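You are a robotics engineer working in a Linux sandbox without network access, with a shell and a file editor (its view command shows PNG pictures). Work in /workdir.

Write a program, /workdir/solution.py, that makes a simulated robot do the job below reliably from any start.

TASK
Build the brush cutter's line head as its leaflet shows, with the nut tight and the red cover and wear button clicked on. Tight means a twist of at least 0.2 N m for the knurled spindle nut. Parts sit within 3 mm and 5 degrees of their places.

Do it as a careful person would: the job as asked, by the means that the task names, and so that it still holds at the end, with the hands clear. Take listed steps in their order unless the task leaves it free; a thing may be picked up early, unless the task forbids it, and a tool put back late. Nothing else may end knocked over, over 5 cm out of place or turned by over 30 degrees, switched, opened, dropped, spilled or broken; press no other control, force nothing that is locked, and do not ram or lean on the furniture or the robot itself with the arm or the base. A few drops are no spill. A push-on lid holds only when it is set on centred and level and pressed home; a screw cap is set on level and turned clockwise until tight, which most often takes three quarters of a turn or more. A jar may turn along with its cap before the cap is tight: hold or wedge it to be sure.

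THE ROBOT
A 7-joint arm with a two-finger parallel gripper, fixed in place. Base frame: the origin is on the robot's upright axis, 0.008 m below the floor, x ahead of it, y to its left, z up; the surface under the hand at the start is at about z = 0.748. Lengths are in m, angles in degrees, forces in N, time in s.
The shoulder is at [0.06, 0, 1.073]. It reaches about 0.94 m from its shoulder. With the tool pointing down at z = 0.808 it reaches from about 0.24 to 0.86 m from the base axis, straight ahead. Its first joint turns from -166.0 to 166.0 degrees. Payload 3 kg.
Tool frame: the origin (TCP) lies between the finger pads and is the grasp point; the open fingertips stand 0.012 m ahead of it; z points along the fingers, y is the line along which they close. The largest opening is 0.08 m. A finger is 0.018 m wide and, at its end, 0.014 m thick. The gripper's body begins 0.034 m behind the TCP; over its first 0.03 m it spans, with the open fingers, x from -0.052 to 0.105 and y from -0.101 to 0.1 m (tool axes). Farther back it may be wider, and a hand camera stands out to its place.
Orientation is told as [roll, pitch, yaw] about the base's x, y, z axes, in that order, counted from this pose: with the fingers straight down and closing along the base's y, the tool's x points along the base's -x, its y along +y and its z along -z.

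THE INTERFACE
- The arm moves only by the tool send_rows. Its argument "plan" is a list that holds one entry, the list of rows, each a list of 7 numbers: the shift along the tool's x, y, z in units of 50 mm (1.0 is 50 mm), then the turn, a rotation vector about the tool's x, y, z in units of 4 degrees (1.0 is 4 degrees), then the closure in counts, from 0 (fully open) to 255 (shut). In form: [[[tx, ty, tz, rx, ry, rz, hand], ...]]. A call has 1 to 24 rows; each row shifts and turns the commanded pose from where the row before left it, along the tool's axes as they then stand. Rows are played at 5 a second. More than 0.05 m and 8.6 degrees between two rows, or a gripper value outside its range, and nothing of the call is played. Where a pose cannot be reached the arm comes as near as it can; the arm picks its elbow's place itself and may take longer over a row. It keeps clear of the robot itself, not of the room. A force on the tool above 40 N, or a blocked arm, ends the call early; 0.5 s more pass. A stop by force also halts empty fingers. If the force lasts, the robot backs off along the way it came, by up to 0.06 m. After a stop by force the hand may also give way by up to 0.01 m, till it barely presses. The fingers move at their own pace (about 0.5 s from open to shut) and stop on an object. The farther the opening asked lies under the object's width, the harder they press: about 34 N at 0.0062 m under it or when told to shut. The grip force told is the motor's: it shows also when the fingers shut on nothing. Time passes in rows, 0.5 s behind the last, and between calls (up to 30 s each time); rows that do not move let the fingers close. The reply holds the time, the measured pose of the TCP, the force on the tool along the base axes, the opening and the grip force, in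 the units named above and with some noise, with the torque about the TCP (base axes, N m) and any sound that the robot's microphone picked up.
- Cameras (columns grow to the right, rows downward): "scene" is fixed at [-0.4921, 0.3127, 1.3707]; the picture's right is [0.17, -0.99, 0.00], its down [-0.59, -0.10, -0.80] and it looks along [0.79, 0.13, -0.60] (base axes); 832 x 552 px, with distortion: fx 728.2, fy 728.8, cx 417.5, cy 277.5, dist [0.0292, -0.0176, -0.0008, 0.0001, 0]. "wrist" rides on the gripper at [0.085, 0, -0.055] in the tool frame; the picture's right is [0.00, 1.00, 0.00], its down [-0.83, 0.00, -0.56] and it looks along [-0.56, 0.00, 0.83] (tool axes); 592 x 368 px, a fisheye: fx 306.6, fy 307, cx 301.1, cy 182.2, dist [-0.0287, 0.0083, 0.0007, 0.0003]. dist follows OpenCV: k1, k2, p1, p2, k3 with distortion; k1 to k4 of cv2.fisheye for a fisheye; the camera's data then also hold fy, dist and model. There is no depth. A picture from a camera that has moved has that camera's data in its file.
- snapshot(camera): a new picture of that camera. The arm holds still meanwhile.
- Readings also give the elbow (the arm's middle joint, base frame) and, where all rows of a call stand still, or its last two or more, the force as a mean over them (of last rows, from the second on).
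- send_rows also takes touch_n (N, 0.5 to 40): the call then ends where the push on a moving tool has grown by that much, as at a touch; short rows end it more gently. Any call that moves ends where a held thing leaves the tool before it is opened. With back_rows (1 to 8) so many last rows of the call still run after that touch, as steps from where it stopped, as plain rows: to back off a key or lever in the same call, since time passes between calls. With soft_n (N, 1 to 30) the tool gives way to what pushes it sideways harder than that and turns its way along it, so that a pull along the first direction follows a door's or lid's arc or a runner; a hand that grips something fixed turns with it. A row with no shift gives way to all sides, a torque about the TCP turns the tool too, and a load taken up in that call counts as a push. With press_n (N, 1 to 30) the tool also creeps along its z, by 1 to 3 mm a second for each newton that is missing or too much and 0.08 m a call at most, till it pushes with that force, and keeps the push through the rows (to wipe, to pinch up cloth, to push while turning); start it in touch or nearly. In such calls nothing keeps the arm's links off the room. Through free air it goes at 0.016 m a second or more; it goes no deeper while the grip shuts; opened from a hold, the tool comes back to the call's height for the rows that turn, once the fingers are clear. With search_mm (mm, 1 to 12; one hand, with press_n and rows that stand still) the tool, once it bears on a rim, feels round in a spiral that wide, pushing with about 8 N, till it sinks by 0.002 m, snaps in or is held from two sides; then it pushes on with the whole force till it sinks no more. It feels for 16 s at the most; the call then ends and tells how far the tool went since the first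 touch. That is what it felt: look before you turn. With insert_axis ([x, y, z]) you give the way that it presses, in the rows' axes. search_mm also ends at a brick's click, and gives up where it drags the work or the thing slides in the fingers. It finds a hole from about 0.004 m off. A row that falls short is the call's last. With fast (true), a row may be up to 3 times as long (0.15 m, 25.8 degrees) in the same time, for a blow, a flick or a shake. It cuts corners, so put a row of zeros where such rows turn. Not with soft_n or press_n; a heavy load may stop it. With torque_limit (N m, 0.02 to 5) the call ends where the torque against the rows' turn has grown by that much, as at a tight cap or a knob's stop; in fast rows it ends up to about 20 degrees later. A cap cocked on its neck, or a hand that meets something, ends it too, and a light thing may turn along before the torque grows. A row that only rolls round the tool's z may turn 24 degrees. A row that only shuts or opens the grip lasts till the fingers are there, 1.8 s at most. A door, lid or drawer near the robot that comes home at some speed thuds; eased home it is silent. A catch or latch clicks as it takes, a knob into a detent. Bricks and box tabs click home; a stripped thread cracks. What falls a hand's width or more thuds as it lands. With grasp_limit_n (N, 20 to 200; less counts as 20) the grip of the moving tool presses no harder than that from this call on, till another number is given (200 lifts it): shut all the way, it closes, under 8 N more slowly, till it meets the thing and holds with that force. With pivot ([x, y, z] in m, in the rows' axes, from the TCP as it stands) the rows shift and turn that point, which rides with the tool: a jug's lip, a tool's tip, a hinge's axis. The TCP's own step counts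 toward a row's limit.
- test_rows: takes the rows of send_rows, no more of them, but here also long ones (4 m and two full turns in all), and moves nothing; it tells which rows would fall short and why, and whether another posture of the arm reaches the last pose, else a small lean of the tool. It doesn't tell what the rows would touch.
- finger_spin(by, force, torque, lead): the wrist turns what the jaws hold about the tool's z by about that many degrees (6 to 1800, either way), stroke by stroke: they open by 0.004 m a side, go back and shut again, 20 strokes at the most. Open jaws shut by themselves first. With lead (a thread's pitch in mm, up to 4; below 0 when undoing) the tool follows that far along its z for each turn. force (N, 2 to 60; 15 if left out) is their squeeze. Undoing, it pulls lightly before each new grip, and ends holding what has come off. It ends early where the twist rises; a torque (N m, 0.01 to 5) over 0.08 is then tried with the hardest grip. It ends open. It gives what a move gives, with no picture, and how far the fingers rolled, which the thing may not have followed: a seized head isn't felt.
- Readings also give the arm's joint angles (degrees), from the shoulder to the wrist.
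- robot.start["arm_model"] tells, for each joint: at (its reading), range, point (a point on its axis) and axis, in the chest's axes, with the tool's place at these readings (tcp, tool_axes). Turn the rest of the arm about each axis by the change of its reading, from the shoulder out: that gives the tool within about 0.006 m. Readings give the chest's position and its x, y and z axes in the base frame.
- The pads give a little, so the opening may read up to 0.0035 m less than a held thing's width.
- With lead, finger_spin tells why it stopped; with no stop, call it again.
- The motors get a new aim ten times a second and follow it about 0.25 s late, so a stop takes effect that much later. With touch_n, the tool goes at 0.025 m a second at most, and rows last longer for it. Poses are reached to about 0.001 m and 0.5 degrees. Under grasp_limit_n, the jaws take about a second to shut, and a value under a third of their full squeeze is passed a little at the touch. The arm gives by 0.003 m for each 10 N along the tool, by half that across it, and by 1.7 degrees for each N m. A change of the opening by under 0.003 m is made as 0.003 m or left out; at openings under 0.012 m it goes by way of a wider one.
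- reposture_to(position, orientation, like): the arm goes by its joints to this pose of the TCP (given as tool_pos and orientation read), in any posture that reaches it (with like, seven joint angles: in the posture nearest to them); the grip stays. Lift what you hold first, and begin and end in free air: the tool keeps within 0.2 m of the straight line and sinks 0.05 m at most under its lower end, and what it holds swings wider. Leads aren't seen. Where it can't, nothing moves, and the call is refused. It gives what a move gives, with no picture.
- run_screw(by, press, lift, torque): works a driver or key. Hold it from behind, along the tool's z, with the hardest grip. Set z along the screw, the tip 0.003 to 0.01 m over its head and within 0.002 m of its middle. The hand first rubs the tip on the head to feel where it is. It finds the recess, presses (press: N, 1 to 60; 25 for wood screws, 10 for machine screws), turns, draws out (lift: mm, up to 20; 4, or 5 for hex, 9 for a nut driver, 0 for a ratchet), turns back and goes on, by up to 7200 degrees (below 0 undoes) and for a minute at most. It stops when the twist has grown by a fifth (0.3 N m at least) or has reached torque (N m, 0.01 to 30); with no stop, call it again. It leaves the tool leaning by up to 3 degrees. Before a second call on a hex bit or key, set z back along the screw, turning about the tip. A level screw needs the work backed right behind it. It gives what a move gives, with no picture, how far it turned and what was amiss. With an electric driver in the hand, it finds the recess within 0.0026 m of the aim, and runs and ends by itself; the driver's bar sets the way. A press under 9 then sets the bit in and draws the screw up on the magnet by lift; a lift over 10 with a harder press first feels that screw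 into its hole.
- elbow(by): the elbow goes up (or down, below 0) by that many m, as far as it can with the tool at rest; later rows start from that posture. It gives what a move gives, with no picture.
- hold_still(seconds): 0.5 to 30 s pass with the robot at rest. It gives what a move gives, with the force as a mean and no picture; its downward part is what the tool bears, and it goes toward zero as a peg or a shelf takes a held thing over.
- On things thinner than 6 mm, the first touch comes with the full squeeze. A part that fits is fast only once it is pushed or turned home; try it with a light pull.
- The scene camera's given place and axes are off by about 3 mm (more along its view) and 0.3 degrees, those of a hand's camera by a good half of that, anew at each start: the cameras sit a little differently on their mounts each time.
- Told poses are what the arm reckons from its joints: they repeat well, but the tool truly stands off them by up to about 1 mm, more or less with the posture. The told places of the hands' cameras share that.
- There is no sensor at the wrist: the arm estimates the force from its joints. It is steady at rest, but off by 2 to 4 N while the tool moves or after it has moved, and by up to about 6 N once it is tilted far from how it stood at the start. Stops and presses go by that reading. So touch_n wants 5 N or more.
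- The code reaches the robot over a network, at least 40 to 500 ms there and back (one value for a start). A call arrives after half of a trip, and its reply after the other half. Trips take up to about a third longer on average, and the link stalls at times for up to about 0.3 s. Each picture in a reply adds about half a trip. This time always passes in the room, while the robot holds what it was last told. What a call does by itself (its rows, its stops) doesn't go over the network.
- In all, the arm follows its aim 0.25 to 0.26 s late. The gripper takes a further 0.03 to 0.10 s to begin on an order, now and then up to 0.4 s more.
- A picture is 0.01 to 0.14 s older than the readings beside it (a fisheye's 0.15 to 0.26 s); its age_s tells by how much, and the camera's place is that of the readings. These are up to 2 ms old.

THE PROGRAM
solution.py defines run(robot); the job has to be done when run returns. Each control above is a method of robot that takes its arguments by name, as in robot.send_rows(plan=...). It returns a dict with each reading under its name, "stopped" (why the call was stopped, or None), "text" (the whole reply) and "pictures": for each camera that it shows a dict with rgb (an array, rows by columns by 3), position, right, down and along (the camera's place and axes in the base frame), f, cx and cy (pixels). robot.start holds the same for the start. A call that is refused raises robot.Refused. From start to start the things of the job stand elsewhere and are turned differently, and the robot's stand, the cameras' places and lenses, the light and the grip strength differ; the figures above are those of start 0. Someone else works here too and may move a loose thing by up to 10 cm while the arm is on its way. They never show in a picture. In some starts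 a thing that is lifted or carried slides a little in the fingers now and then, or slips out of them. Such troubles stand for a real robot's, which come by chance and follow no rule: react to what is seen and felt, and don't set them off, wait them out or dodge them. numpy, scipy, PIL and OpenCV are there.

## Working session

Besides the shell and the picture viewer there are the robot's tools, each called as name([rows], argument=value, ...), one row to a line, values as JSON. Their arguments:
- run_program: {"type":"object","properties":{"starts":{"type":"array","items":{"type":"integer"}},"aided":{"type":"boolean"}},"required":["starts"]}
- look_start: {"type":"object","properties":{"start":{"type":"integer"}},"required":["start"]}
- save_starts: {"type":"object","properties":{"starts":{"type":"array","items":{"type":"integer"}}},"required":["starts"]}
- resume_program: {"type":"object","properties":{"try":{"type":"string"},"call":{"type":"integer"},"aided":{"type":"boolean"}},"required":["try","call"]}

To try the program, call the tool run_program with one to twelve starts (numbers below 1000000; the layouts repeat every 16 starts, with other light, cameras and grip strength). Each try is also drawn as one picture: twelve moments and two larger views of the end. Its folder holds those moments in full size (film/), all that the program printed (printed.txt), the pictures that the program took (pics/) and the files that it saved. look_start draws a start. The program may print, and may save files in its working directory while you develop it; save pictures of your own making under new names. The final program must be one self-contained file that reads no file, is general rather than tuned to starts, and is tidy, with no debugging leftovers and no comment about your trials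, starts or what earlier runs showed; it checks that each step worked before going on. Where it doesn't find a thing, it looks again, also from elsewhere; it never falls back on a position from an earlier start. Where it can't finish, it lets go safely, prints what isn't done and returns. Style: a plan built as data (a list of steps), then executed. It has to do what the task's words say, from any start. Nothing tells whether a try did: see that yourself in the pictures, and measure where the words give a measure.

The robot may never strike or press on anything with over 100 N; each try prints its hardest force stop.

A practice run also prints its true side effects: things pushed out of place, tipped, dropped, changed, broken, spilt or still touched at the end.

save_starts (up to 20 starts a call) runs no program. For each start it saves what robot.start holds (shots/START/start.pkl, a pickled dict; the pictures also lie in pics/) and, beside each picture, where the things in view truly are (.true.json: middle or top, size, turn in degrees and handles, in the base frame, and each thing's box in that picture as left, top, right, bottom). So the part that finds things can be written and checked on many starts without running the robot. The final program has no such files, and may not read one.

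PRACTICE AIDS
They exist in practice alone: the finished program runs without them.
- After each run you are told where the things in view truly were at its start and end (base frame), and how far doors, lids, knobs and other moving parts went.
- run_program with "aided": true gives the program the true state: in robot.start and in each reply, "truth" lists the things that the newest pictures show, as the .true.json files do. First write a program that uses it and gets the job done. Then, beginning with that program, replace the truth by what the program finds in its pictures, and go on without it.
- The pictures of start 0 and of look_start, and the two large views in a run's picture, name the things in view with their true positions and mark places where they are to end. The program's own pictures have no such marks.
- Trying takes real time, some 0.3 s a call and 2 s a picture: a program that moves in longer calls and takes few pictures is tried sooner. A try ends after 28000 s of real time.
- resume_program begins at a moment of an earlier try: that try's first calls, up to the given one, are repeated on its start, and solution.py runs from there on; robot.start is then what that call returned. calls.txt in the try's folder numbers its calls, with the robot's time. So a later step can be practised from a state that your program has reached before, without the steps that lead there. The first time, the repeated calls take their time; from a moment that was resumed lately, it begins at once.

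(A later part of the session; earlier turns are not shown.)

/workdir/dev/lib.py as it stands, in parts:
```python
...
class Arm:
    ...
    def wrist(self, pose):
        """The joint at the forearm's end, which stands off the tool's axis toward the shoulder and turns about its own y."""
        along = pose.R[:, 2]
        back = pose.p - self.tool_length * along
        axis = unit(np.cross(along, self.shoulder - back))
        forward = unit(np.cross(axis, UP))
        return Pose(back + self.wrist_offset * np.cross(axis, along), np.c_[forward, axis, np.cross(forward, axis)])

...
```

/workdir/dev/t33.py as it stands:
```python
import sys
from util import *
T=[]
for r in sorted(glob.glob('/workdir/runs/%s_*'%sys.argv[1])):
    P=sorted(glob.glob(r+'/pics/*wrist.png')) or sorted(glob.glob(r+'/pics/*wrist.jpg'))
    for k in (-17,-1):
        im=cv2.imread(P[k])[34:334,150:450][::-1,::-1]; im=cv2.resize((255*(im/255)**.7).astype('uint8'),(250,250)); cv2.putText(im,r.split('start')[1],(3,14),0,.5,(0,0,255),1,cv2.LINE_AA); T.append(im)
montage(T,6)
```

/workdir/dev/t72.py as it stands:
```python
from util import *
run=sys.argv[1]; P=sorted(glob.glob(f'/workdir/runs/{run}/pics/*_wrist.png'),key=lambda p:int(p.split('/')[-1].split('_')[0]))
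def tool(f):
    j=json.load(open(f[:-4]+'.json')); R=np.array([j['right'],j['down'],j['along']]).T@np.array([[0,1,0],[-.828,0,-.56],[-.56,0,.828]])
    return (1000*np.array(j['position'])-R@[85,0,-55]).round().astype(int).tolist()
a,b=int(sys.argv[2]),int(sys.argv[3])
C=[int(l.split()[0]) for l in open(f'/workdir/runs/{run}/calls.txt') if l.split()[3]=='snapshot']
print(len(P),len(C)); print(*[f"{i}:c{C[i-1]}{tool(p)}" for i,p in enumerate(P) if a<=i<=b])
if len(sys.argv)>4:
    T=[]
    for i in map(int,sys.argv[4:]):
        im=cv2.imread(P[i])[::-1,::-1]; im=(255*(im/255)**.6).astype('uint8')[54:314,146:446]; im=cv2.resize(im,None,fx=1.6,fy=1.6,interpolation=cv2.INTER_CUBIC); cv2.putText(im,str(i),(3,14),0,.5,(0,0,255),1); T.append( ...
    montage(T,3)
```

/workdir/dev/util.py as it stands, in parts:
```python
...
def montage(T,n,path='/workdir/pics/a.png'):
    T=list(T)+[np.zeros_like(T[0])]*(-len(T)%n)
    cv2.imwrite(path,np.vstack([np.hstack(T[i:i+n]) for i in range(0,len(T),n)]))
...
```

View /workdir/pics/a.png

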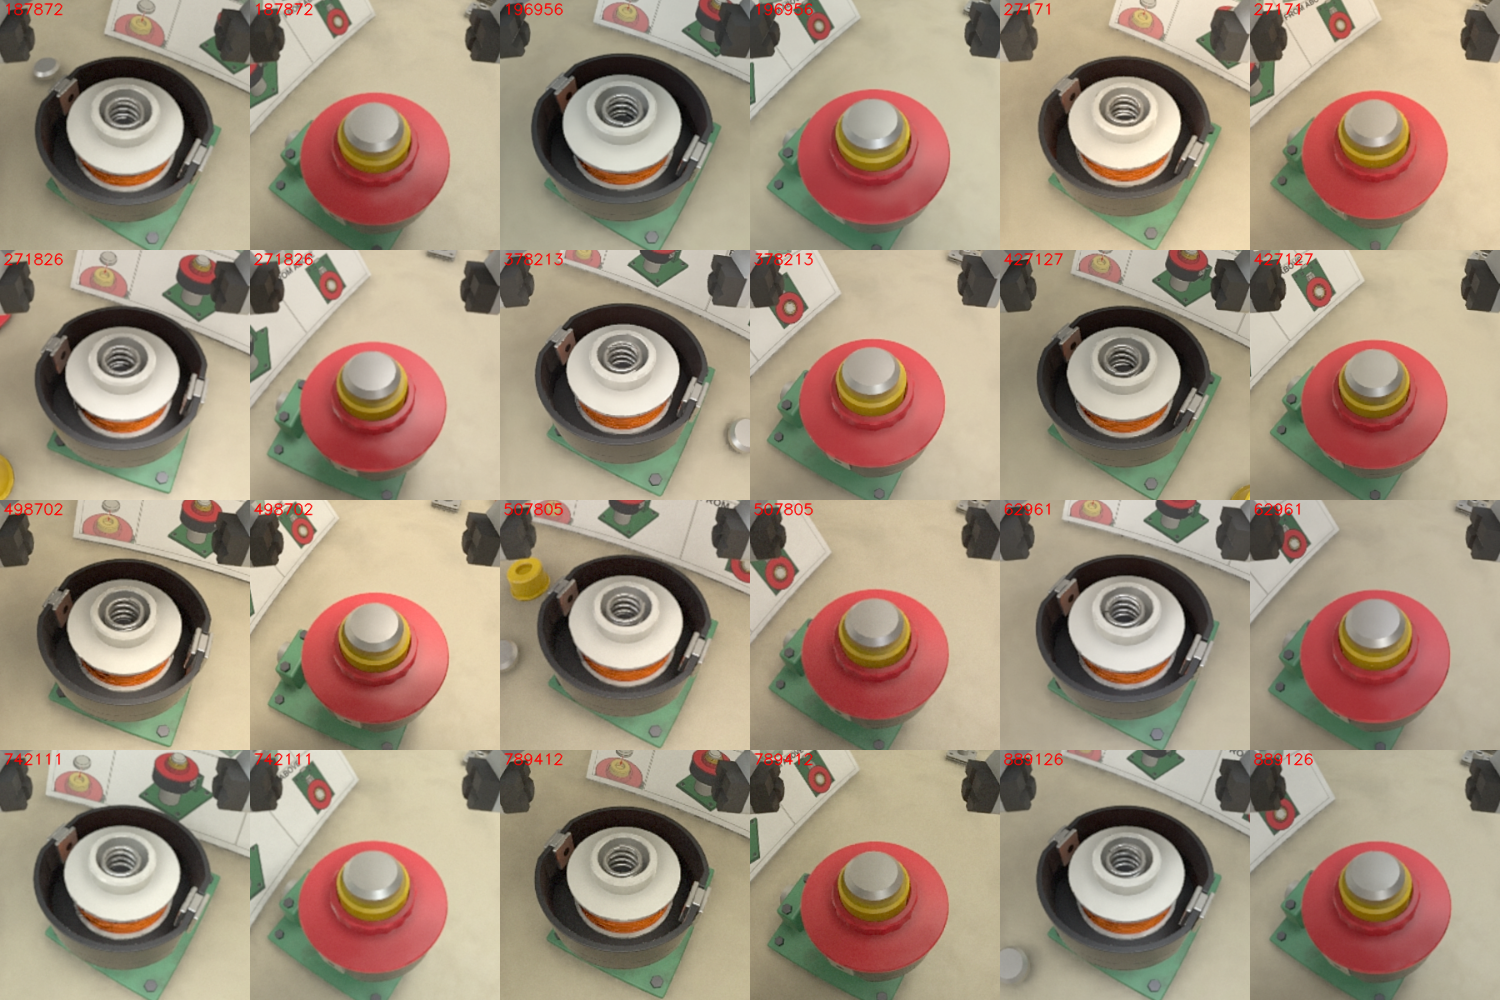

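run_program(starts=[22152,578937,829210,442379,387180,397853,609822,885311,12704,478017,52194,745331])

```text
start 22152: the program ran to its end; ended at 771 s after 394 calls; force stops 0; side effects: none; picture: runs/091_start22152/film.png
truly, at the start (base frame, m): grass cup middle [0.096, 0.552, 0.736], turned -94.0 degrees; drive plate middle [0.007, 0.37, 0.736], turned 83.0 degrees; spool housing middle [0.12, 0.428, 0.748], turned -5.0 degrees; line eyelet middle [0.344, 0.658, 0.74], turned 19.0 degrees; line eyelet middle [0.016, 0.629, 0.74], turned 66.0 degrees; bump spring middle [0.412, 0.6, 0.741], turned 53.0 degrees; wound line spool middle [0.513, 0.353, 0.749], turned -54.0 degrees; bump knob middle [0.202, 0.58, 0.744], turned 86.0 degrees; knurled spindle nut middle [0.478, 0.569, 0.741], turned -117.0 degrees; spool cover middle [0.353, 0.386, 0.74], turned -170.0 degrees; wear button middle [0.472, 0.452, 0.738], turned 95.0 degrees; line head leaflet middle [0.357, 0.796, 0.863], turned -10.0 degrees
truly, at the end (base frame, m): spool housing middle [0.305, 0.52, 0.813], turned -5.0 degrees; line eyelet middle [0.261, 0.524, 0.821], turned -6.0 degrees; bump knob middle [0.305, 0.52, 0.841], turned 141.0 degrees; spool cover middle [0.305, 0.52, 0.835], turned -166.0 degrees; wear button middle [0.305, 0.52, 0.857], turned 109.0 degrees; line head leaflet middle [0.357, 0.796, 0.863], turned -10.0 degrees
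The line head is built.

start 578937: the program ran to its end; ended at 705 s after 417 calls; force stops 0; side effects: none; picture: runs/091_start578937/film.png
truly, at the start (base frame, m): grass cup middle [0.393, 0.398, 0.743], turned -129.0 degrees; drive plate middle [0.092, 0.62, 0.743], turned -52.0 degrees; spool housing middle [0.091, 0.477, 0.755], turned -35.0 degrees; line eyelet middle [-0.008, 0.409, 0.746], turned -35.0 degrees; line eyelet middle [0.115, 0.765, 0.746], turned 153.0 degrees; bump spring middle [0.202, 0.464, 0.747], turned -48.0 degrees; wound line spool middle [0.431, 0.525, 0.756], turned 154.0 degrees; bump knob middle [0.267, 0.466, 0.751], turned -81.0 degrees; knurled spindle nut middle [0.192, 0.533, 0.748], turned 87.0 degrees; spool cover middle [0.57, 0.571, 0.747], turned 168.0 degrees; wear button middle [0.492, 0.415, 0.744], turned 62.0 degrees
truly, at the end (base frame, m): spool housing middle [0.295, 0.578, 0.82], turned -3.0 degrees; line eyelet middle [0.251, 0.581, 0.827], turned -3.0 degrees; line eyelet middle [0.339, 0.576, 0.827], turned 177.0 degrees; bump knob middle [0.295, 0.579, 0.847], turned -88.0 degrees; spool cover middle [0.295, 0.578, 0.842], turned -176.0 degrees; wear button middle [0.295, 0.579, 0.863], turned 89.0 degrees; line head leaflet middle [0.389, 0.817, 0.869], turned -6.0 degrees
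Trying to fit the spool housing: it does not sit right.
Trying to fit the bump knob: it slipped out of the fingers.
The line head is built.

start 829210: the program ran to its end; ended at 678 s after 401 calls; force stops 0; side effects: none; picture: runs/091_start829210/film.png
truly, at the start (base frame, m): grass cup middle [0.438, 0.259, 0.744], turned 97.0 degrees; drive plate middle [0.328, 0.269, 0.744], turned 130.0 degrees; spool housing middle [0.414, 0.427, 0.756], turned -78.0 degrees; line eyelet middle [0.317, 0.466, 0.747], turned 125.0 degrees; line eyelet middle [0.205, 0.282, 0.747], turned -172.0 degrees; bump spring middle [0.548, 0.356, 0.748], turned 65.0 degrees; wound line spool middle [0.5, 0.074, 0.757], turned 142.0 degrees; bump knob middle [0.645, 0.07, 0.752], turned -49.0 degrees; knurled spindle nut middle [0.365, 0.212, 0.749], turned -168.0 degrees; spool cover middle [0.778, 0.03, 0.748], turned 150.0 degrees; wear button middle [0.619, 0.157, 0.745], turned -146.0 degrees
truly, at the end (base frame, m): spool housing middle [0.525, 0.226, 0.821], turned -46.0 degrees; line eyelet middle [0.557, 0.194, 0.828], turned 134.0 degrees; line eyelet middle [0.495, 0.258, 0.828], turned 133.0 degrees; bump knob middle [0.526, 0.226, 0.848], turned -34.0 degrees; spool cover middle [0.525, 0.226, 0.843], turned 176.0 degrees; wear button middle [0.526, 0.226, 0.864], turned 143.0 degrees; line head leaflet middle [0.757, 0.38, 0.87], turned -39.0 degrees
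Trying to fit the drive plate: it slipped out of the fingers.
The line head is built.

start 442379: the program ran to its end; ended at 767 s after 412 calls; force stops 0; side effects: none; picture: runs/091_start442379/film.png
truly, at the start (base frame, m): grass cup middle [0.126, 0.637, 0.742], turned -66.0 degrees; drive plate middle [-0.015, 0.721, 0.741], turned -175.0 degrees; spool housing middle [0.093, 0.477, 0.753], turned -26.0 degrees; line eyelet middle [0.239, 0.461, 0.745], turned -93.0 degrees; line eyelet middle [0.044, 0.771, 0.745], turned 128.0 degrees; bump spring middle [0.37, 0.498, 0.746], turned -51.0 degrees; wound line spool middle [0.452, 0.627, 0.755], turned 119.0 degrees; bump knob middle [0.405, 0.39, 0.749], turned -128.0 degrees; knurled spindle nut middle [0.083, 0.38, 0.747], turned 27.0 degrees; spool cover middle [0.525, 0.5, 0.746], turned -173.0 degrees; wear button middle [0.324, 0.41, 0.743], turned 124.0 degrees; line head leaflet middle [0.295, 0.808, 0.868], turned -2.0 degrees
truly, at the end (base frame, m): spool housing middle [0.258, 0.529, 0.819], turned 0.0 degrees; line eyelet middle [0.214, 0.53, 0.826], turned 180.0 degrees; line eyelet middle [0.302, 0.529, 0.826], turned 180.0 degrees; bump knob middle [0.258, 0.53, 0.846], turned -108.0 degrees; spool cover middle [0.258, 0.529, 0.841], turned -153.0 degrees; wear button middle [0.258, 0.53, 0.862], turned 124.0 degrees; line head leaflet middle [0.295, 0.808, 0.868], turned -2.0 degrees
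truly, parts that move: door lever turns from 0 (shut) to 40 (open) degrees: -0 at the start, -0 to -0 on the way, -0 at the end
Trying to fit the drive plate: it slipped out of the fingers.
The line head is built.

start 387180: the program ran to its end; ended at 904 s after 523 calls; force stops 0; side effects: none; picture: runs/091_start387180/film.png
truly, at the start (base frame, m): grass cup middle [0.642, 0.193, 0.746], turned -175.0 degrees; drive plate middle [0.622, 0.463, 0.746], turned 57.0 degrees; spool housing middle [0.43, 0.491, 0.758], turned -36.0 degrees; line eyelet middle [0.401, 0.356, 0.75], turned 152.0 degrees; line eyelet middle [0.292, 0.382, 0.75], turned -53.0 degrees; bump spring middle [0.559, 0.085, 0.751], turned -128.0 degrees; wound line spool middle [0.49, 0.36, 0.759], turned -67.0 degrees; bump knob middle [0.469, 0.226, 0.754], turned 125.0 degrees; knurled spindle nut middle [0.591, 0.603, 0.751], turned 23.0 degrees; spool cover middle [0.762, 0.112, 0.75], turned 112.0 degrees; wear button middle [0.685, -0.015, 0.748], turned 122.0 degrees
truly, at the end (base frame, m): spool housing middle [0.613, 0.313, 0.823], turned -47.0 degrees; line eyelet middle [0.644, 0.281, 0.831], turned 133.0 degrees; line eyelet middle [0.583, 0.345, 0.831], turned -47.0 degrees; bump knob middle [0.614, 0.313, 0.851], turned 128.0 degrees; spool cover middle [0.613, 0.313, 0.845], turned 135.0 degrees; wear button middle [0.614, 0.313, 0.867], turned 125.0 degrees; line head leaflet middle [0.85, 0.47, 0.873], turned -46.0 degrees
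truly, parts that move: door lever turns from 0 (shut) to 40 (open) degrees: -0 at the start, -0 to -0 on the way, -0 at the end
Trying to fit the drive plate: it does not go down on its seat.
Trying to fit the drive plate: it slipped out of the fingers.
The line head is built.

start 397853: the program ran to its end; ended at 651 s after 388 calls; force stops 0; side effects: none; picture: runs/091_start397853/film.png
truly, at the start (base frame, m): grass cup middle [0.073, 0.468, 0.746], turned -60.0 degrees; drive plate middle [-0.047, 0.426, 0.746], turned -156.0 degrees; spool housing middle [0.258, 0.442, 0.758], turned 175.0 degrees; line eyelet middle [-0.071, 0.658, 0.75], turned -172.0 degrees; line eyelet middle [-0.005, 0.507, 0.75], turned 16.0 degrees; bump spring middle [0.529, 0.543, 0.751], turned -18.0 degrees; wound line spool middle [0.476, 0.445, 0.759], turned -87.0 degrees; bump knob middle [0.071, 0.633, 0.754], turned 139.0 degrees; knurled spindle nut middle [0.367, 0.505, 0.751], turned 157.0 degrees; spool cover middle [0.395, 0.655, 0.75], turned 70.0 degrees; wear button middle [0.114, 0.544, 0.748], turned -10.0 degrees; base gasket middle [0.635, 0.46, 0.756], turned -1.0 degrees; copper head gasket middle [0.725, 0.459, 0.756], turned -1.0 degrees
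truly, at the end (base frame, m): spool housing middle [0.227, 0.585, 0.823], turned 180.0 degrees; line eyelet middle [0.182, 0.586, 0.831], turned 180.0 degrees; bump knob middle [0.227, 0.586, 0.851], turned 118.0 degrees; spool cover middle [0.227, 0.585, 0.845], turned 80.0 degrees; wear button middle [0.227, 0.586, 0.867], turned -1.0 degrees; line head leaflet middle [0.173, 0.839, 0.873], turned 1.0 degrees
The line head is built.

start 609822: the program ran to its end; ended at 868 s after 508 calls; force stops 0; side effects: none; picture: runs/091_start609822/film.png
truly, at the start (base frame, m): grass cup middle [0.654, 0.211, 0.749], turned 31.0 degrees; drive plate middle [0.599, 0.504, 0.749], turned 60.0 degrees; spool housing middle [0.492, 0.406, 0.761], turned 140.0 degrees; line eyelet middle [0.418, 0.356, 0.752], turned -99.0 degrees; line eyelet middle [0.797, 0.225, 0.752], turned -95.0 degrees; bump spring middle [0.509, 0.249, 0.753], turned 53.0 degrees; wound line spool middle [0.747, 0.167, 0.762], turned -122.0 degrees; bump knob middle [0.64, 0.076, 0.757], turned -21.0 degrees; knurled spindle nut middle [0.634, 0.421, 0.754], turned 69.0 degrees; spool cover middle [0.87, 0.075, 0.753], turned -5.0 degrees; wear button middle [0.866, 0.323, 0.75], turned 139.0 degrees
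truly, at the end (base frame, m): spool housing middle [0.689, 0.315, 0.826], turned 140.0 degrees; line eyelet middle [0.655, 0.344, 0.833], turned -40.0 degrees; bump knob middle [0.688, 0.315, 0.853], turned -2.0 degrees; spool cover middle [0.689, 0.315, 0.848], turned 22.0 degrees; wear button middle [0.688, 0.315, 0.869], turned 109.0 degrees; line head leaflet middle [0.911, 0.481, 0.875], turned -39.0 degrees
Trying to fit the drive plate: it slipped out of the fingers.
Trying to fit the spindle nut: it slipped out of the fingers.
Trying to fit the spool cover: it slipped out of the fingers.
The line head is built.

start 885311: the program ran to its end; ended at 707 s after 410 calls; force stops 0; side effects: none; picture: runs/091_start885311/film.png
truly, at the start (base frame, m): grass cup middle [0.563, 0.302, 0.745], turned -138.0 degrees; drive plate middle [0.487, 0.279, 0.745], turned 126.0 degrees; spool housing middle [0.514, 0.468, 0.757], turned -20.0 degrees; line eyelet middle [0.615, 0.169, 0.749], turned 53.0 degrees; line eyelet middle [0.563, 0.605, 0.749], turned -68.0 degrees; bump spring middle [0.799, 0.152, 0.75], turned -29.0 degrees; wound line spool middle [0.764, 0.253, 0.758], turned 44.0 degrees; bump knob middle [0.462, 0.356, 0.753], turned -122.0 degrees; knurled spindle nut middle [0.329, 0.428, 0.75], turned -21.0 degrees; spool cover middle [0.738, 0.057, 0.749], turned 60.0 degrees; wear button middle [0.593, 0.395, 0.747], turned -72.0 degrees
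truly, at the end (base frame, m): spool housing middle [0.654, 0.34, 0.822], turned -47.0 degrees; line eyelet middle [0.684, 0.308, 0.83], turned 132.0 degrees; line eyelet middle [0.624, 0.373, 0.83], turned -47.0 degrees; bump knob middle [0.655, 0.341, 0.85], turned -129.0 degrees; spool cover middle [0.654, 0.34, 0.844], turned 93.0 degrees; wear button middle [0.655, 0.341, 0.865], turned 11.0 degrees; line head leaflet middle [0.827, 0.496, 0.872], turned -39.0 degrees
The line head is built.

start 12704: the program ran to its end; ended at 789 s after 409 calls; force stops 0; side effects: none; picture: runs/091_start12704/film.png
truly, at the start (base frame, m): grass cup middle [0.237, 0.379, 0.754], turned 17.0 degrees; drive plate middle [-0.03, 0.656, 0.754], turned 68.0 degrees; spool housing middle [0.019, 0.451, 0.766], turned 132.0 degrees; line eyelet middle [0.388, 0.59, 0.758], turned 94.0 degrees; line eyelet middle [0.095, 0.751, 0.758], turned -101.0 degrees; bump spring middle [0.432, 0.426, 0.759], turned -51.0 degrees; wound line spool middle [0.354, 0.468, 0.767], turned -177.0 degrees; bump knob middle [0.53, 0.341, 0.762], turned 105.0 degrees; knurled spindle nut middle [0.146, 0.406, 0.759], turned -153.0 degrees; spool cover middle [0.499, 0.516, 0.758], turned -31.0 degrees; wear button middle [0.098, 0.597, 0.756], turned -59.0 degrees; line head leaflet middle [0.344, 0.768, 0.881], turned -5.0 degrees
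truly, at the end (base frame, m): spool housing middle [0.24, 0.51, 0.831], turned 173.0 degrees; line eyelet middle [0.197, 0.516, 0.839], turned -7.0 degrees; bump knob middle [0.241, 0.511, 0.859], turned 139.0 degrees; spool cover middle [0.24, 0.51, 0.854], turned -7.0 degrees; wear button middle [0.241, 0.511, 0.875], turned -76.0 degrees; line head leaflet middle [0.344, 0.768, 0.881], turned -5.0 degrees
The line head is built.

start 478017: the program ran to its end; ended at 763 s after 404 calls; force stops 0; side effects: none; picture: runs/091_start478017/film.png
truly, at the start (base frame, m): grass cup middle [0.359, 0.21, 0.739], turned 140.0 degrees; drive plate middle [0.312, 0.525, 0.739], turned 10.0 degrees; spool housing middle [0.448, 0.438, 0.751], turned -27.0 degrees; line eyelet middle [0.38, 0.509, 0.742], turned -26.0 degrees; line eyelet middle [0.474, 0.187, 0.742], turned -139.0 degrees; bump spring middle [0.548, 0.022, 0.743], turned 152.0 degrees; wound line spool middle [0.599, 0.132, 0.752], turned -33.0 degrees; bump knob middle [0.688, 0.032, 0.747], turned 11.0 degrees; knurled spindle nut middle [0.254, 0.298, 0.744], turned 54.0 degrees; spool cover middle [0.775, 0.141, 0.743], turned -144.0 degrees; wear button middle [0.553, 0.407, 0.74], turned -36.0 degrees; line head leaflet middle [0.682, 0.485, 0.865], turned -40.0 degrees
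truly, at the end (base frame, m): spool housing middle [0.496, 0.279, 0.816], turned -42.0 degrees; line eyelet middle [0.529, 0.249, 0.823], turned -43.0 degrees; line eyelet middle [0.464, 0.308, 0.823], turned 137.0 degrees; bump knob middle [0.497, 0.279, 0.843], turned 39.0 degrees; spool cover middle [0.496, 0.279, 0.838], turned -126.0 degrees; wear button middle [0.497, 0.279, 0.859], turned -55.0 degrees; line head leaflet middle [0.682, 0.485, 0.865], turned -40.0 degrees
Trying to fit the wear button: the fingers did not get hold of it.
The line head is built.

start 52194: the program ran to its end; ended at 669 s after 401 calls; force stops 0; side effects: none; picture: runs/091_start52194/film.png
truly, at the start (base frame, m): grass cup middle [0.35, 0.378, 0.74], turned 124.0 degrees; drive plate middle [0.121, 0.699, 0.74], turned 139.0 degrees; spool housing middle [0.049, 0.5, 0.752], turned -21.0 degrees; line eyelet middle [0.167, 0.621, 0.743], turned 43.0 degrees; line eyelet middle [0.158, 0.491, 0.743], turned 3.0 degrees; bump spring middle [0.465, 0.534, 0.744], turned -39.0 degrees; wound line spool middle [0.355, 0.491, 0.753], turned -135.0 degrees; bump knob middle [0.232, 0.489, 0.748], turned 21.0 degrees; knurled spindle nut middle [0.263, 0.415, 0.745], turned -14.0 degrees; spool cover middle [0.62, 0.584, 0.744], turned 160.0 degrees; wear button middle [0.509, 0.467, 0.741], turned 28.0 degrees
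truly, at the end (base frame, m): spool housing middle [0.326, 0.578, 0.817], turned 0.0 degrees; line eyelet middle [0.282, 0.579, 0.824], turned -1.0 degrees; line eyelet middle [0.37, 0.578, 0.824], turned -1.0 degrees; bump knob middle [0.326, 0.579, 0.845], turned 19.0 degrees; spool cover middle [0.326, 0.578, 0.839], turned 179.0 degrees; wear button middle [0.326, 0.579, 0.86], turned 47.0 degrees; line head leaflet middle [0.408, 0.812, 0.866], turned -8.0 degrees
The line head is built.

start 745331: the program ran to its end; ended at 707 s after 414 calls; force stops 0; side effects: none; picture: runs/091_start745331/film.png
truly, at the start (base frame, m): grass cup middle [0.448, 0.4, 0.744], turned 44.0 degrees; drive plate middle [0.387, 0.232, 0.744], turned 156.0 degrees; spool housing middle [0.278, 0.398, 0.756], turned -118.0 degrees; line eyelet middle [0.639, 0.415, 0.748], turned -159.0 degrees; line eyelet middle [0.482, 0.707, 0.748], turned 128.0 degrees; bump spring middle [0.645, 0.325, 0.749], turned -160.0 degrees; wound line spool middle [0.485, 0.261, 0.757], turned -108.0 degrees; bump knob middle [0.571, 0.105, 0.752], turned -52.0 degrees; knurled spindle nut middle [0.409, 0.577, 0.749], turned -12.0 degrees; spool cover middle [0.77, 0.16, 0.748], turned -34.0 degrees; wear button middle [0.658, 0.255, 0.746], turned 159.0 degrees
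truly, at the end (base frame, m): spool housing middle [0.515, 0.344, 0.821], turned 140.0 degrees; line eyelet middle [0.482, 0.373, 0.829], turned 140.0 degrees; bump knob middle [0.516, 0.345, 0.849], turned -23.0 degrees; spool cover middle [0.515, 0.344, 0.844], turned -5.0 degrees; wear button middle [0.516, 0.345, 0.865], turned 179.0 degrees; line head leaflet middle [0.744, 0.503, 0.871], turned -44.0 degrees
The line head is built.
```

```bash
cd /workdir/dev && python3 t33.py 091 && cp ../pics/a.png ../pics/end091.png && python3 t72.py 091_start387180 22 44; python3 t72.py 091_start478017 76 100; cd ..; cmp solution.py dev/final_v4.py && cmp solution.py runs/091_start22152/solution.py && echo same; cat runs/09[01]_*/printed.txt | sed 's/.*: //' | sort | uniq -c; grep -l slipped runs/09[01]_*/printed.txt | wc -l; grep -n "#" solution.py; grep -n -i "trial\|earlier run\|debug\|open(\|pickle\|truth" solution.py
```

```text
100 99
22:c53[640, 193, 808] 23:c57[640, 194, 752] 24:c61[612, 314, 847] 25:c68[611, 314, 864] 26:c70[613, 314, 864] 27:c73[620, 461, 811] 28:c77[620, 462, 756] 29:c81[612, 314, 851] 30:c172[546, 469, 811] 31:c176[546, 471, 756] 32:c184[499, 511, 924] 33:c186[326, 346, 924] 34:c188[447, 191, 924] 35:c190[590, 56, 924] 36:c192[730, 174, 924] 37:c194[603, 328, 925] 38:c196[556, 407, 816] 39:c198[555, 406, 815] 40:c200[680, -11, 813] 41:c202[677, -9, 813] 42:c204[297, 384, 808] 43:c206[290, 387, 809] 44:c208[406, 357, 808]
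88 87
76:c356[550, 408, 804] 77:c365[552, 408, 803] 78:c367[496, 443, 901] 79:c369[574, 345, 901] 80:c371[500, 366, 901] 81:c373[502, 456, 806] 82:c375[500, 456, 807] 83:c378[499, 454, 804] 84:c382[499, 454, 748] 85:c386[495, 281, 887] 86:c399[496, 281, 928] 87:c401[498, 281, 929]
same
     24 The line head is built.
      1 it does not go down on its seat.
      3 it does not sit right.
     11 it slipped out of the fingers.
      3 the fingers did not get hold of it.
7
92:# ---------------------------------------------------------------- shapes
259:# Colours against the bench top, as the lowest and highest lightness, warmth and greenness.
304:# ---------------------------------------------------------------- seeing
499:# ---------------------------------------------------------------- finding
637:# ---------------------------------------------------------------- the arm
839:# ---------------------------------------------------------------- the bench
942:# ---------------------------------------------------------------- getting about and looking
1144:# ---------------------------------------------------------------- taking and carrying
1488:# ---------------------------------------------------------------- fitting
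1679:# ---------------------------------------------------------------- the plan
```

View /workdir/pics/end091.png

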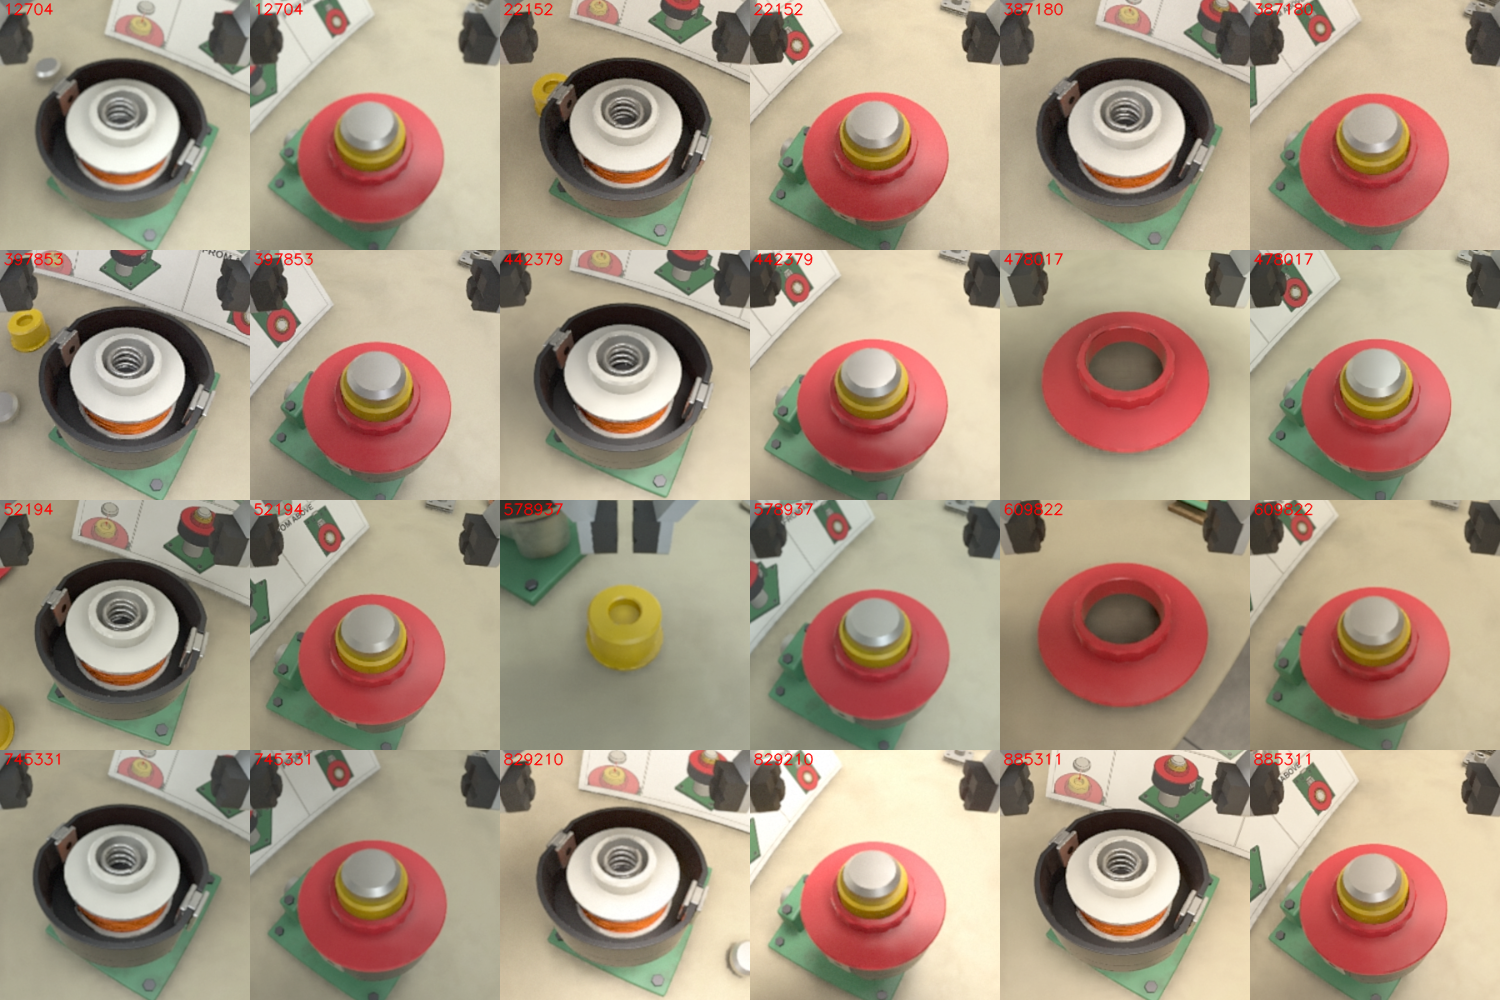

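```bash
cd /workdir/dev && python3 - <<'E'
from util import *
T=[]
for s,ks in ((478017,(-23,-22)),(578937,(-24,-23)),(609822,(-24,-23))):
    P=sorted(glob.glob(f'/workdir/runs/091_start{s}/pics/*wrist.png'))
    for k in ks:
        im=cv2.imread(P[k])[34:334,150:450][::-1,::-1]; im=cv2.resize((255*(im/255)**.7).astype('uint8'),(250,250)); cv2.putText(im,str(s),(3,14),0,.5,(0,0,255),1); T.append(im)
montage(T,6)
E
```

```text
(no output)
```

View /workdir/pics/a.png

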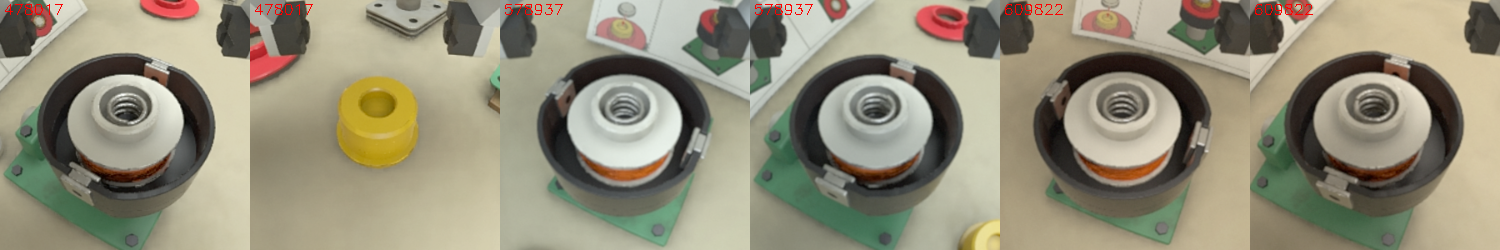

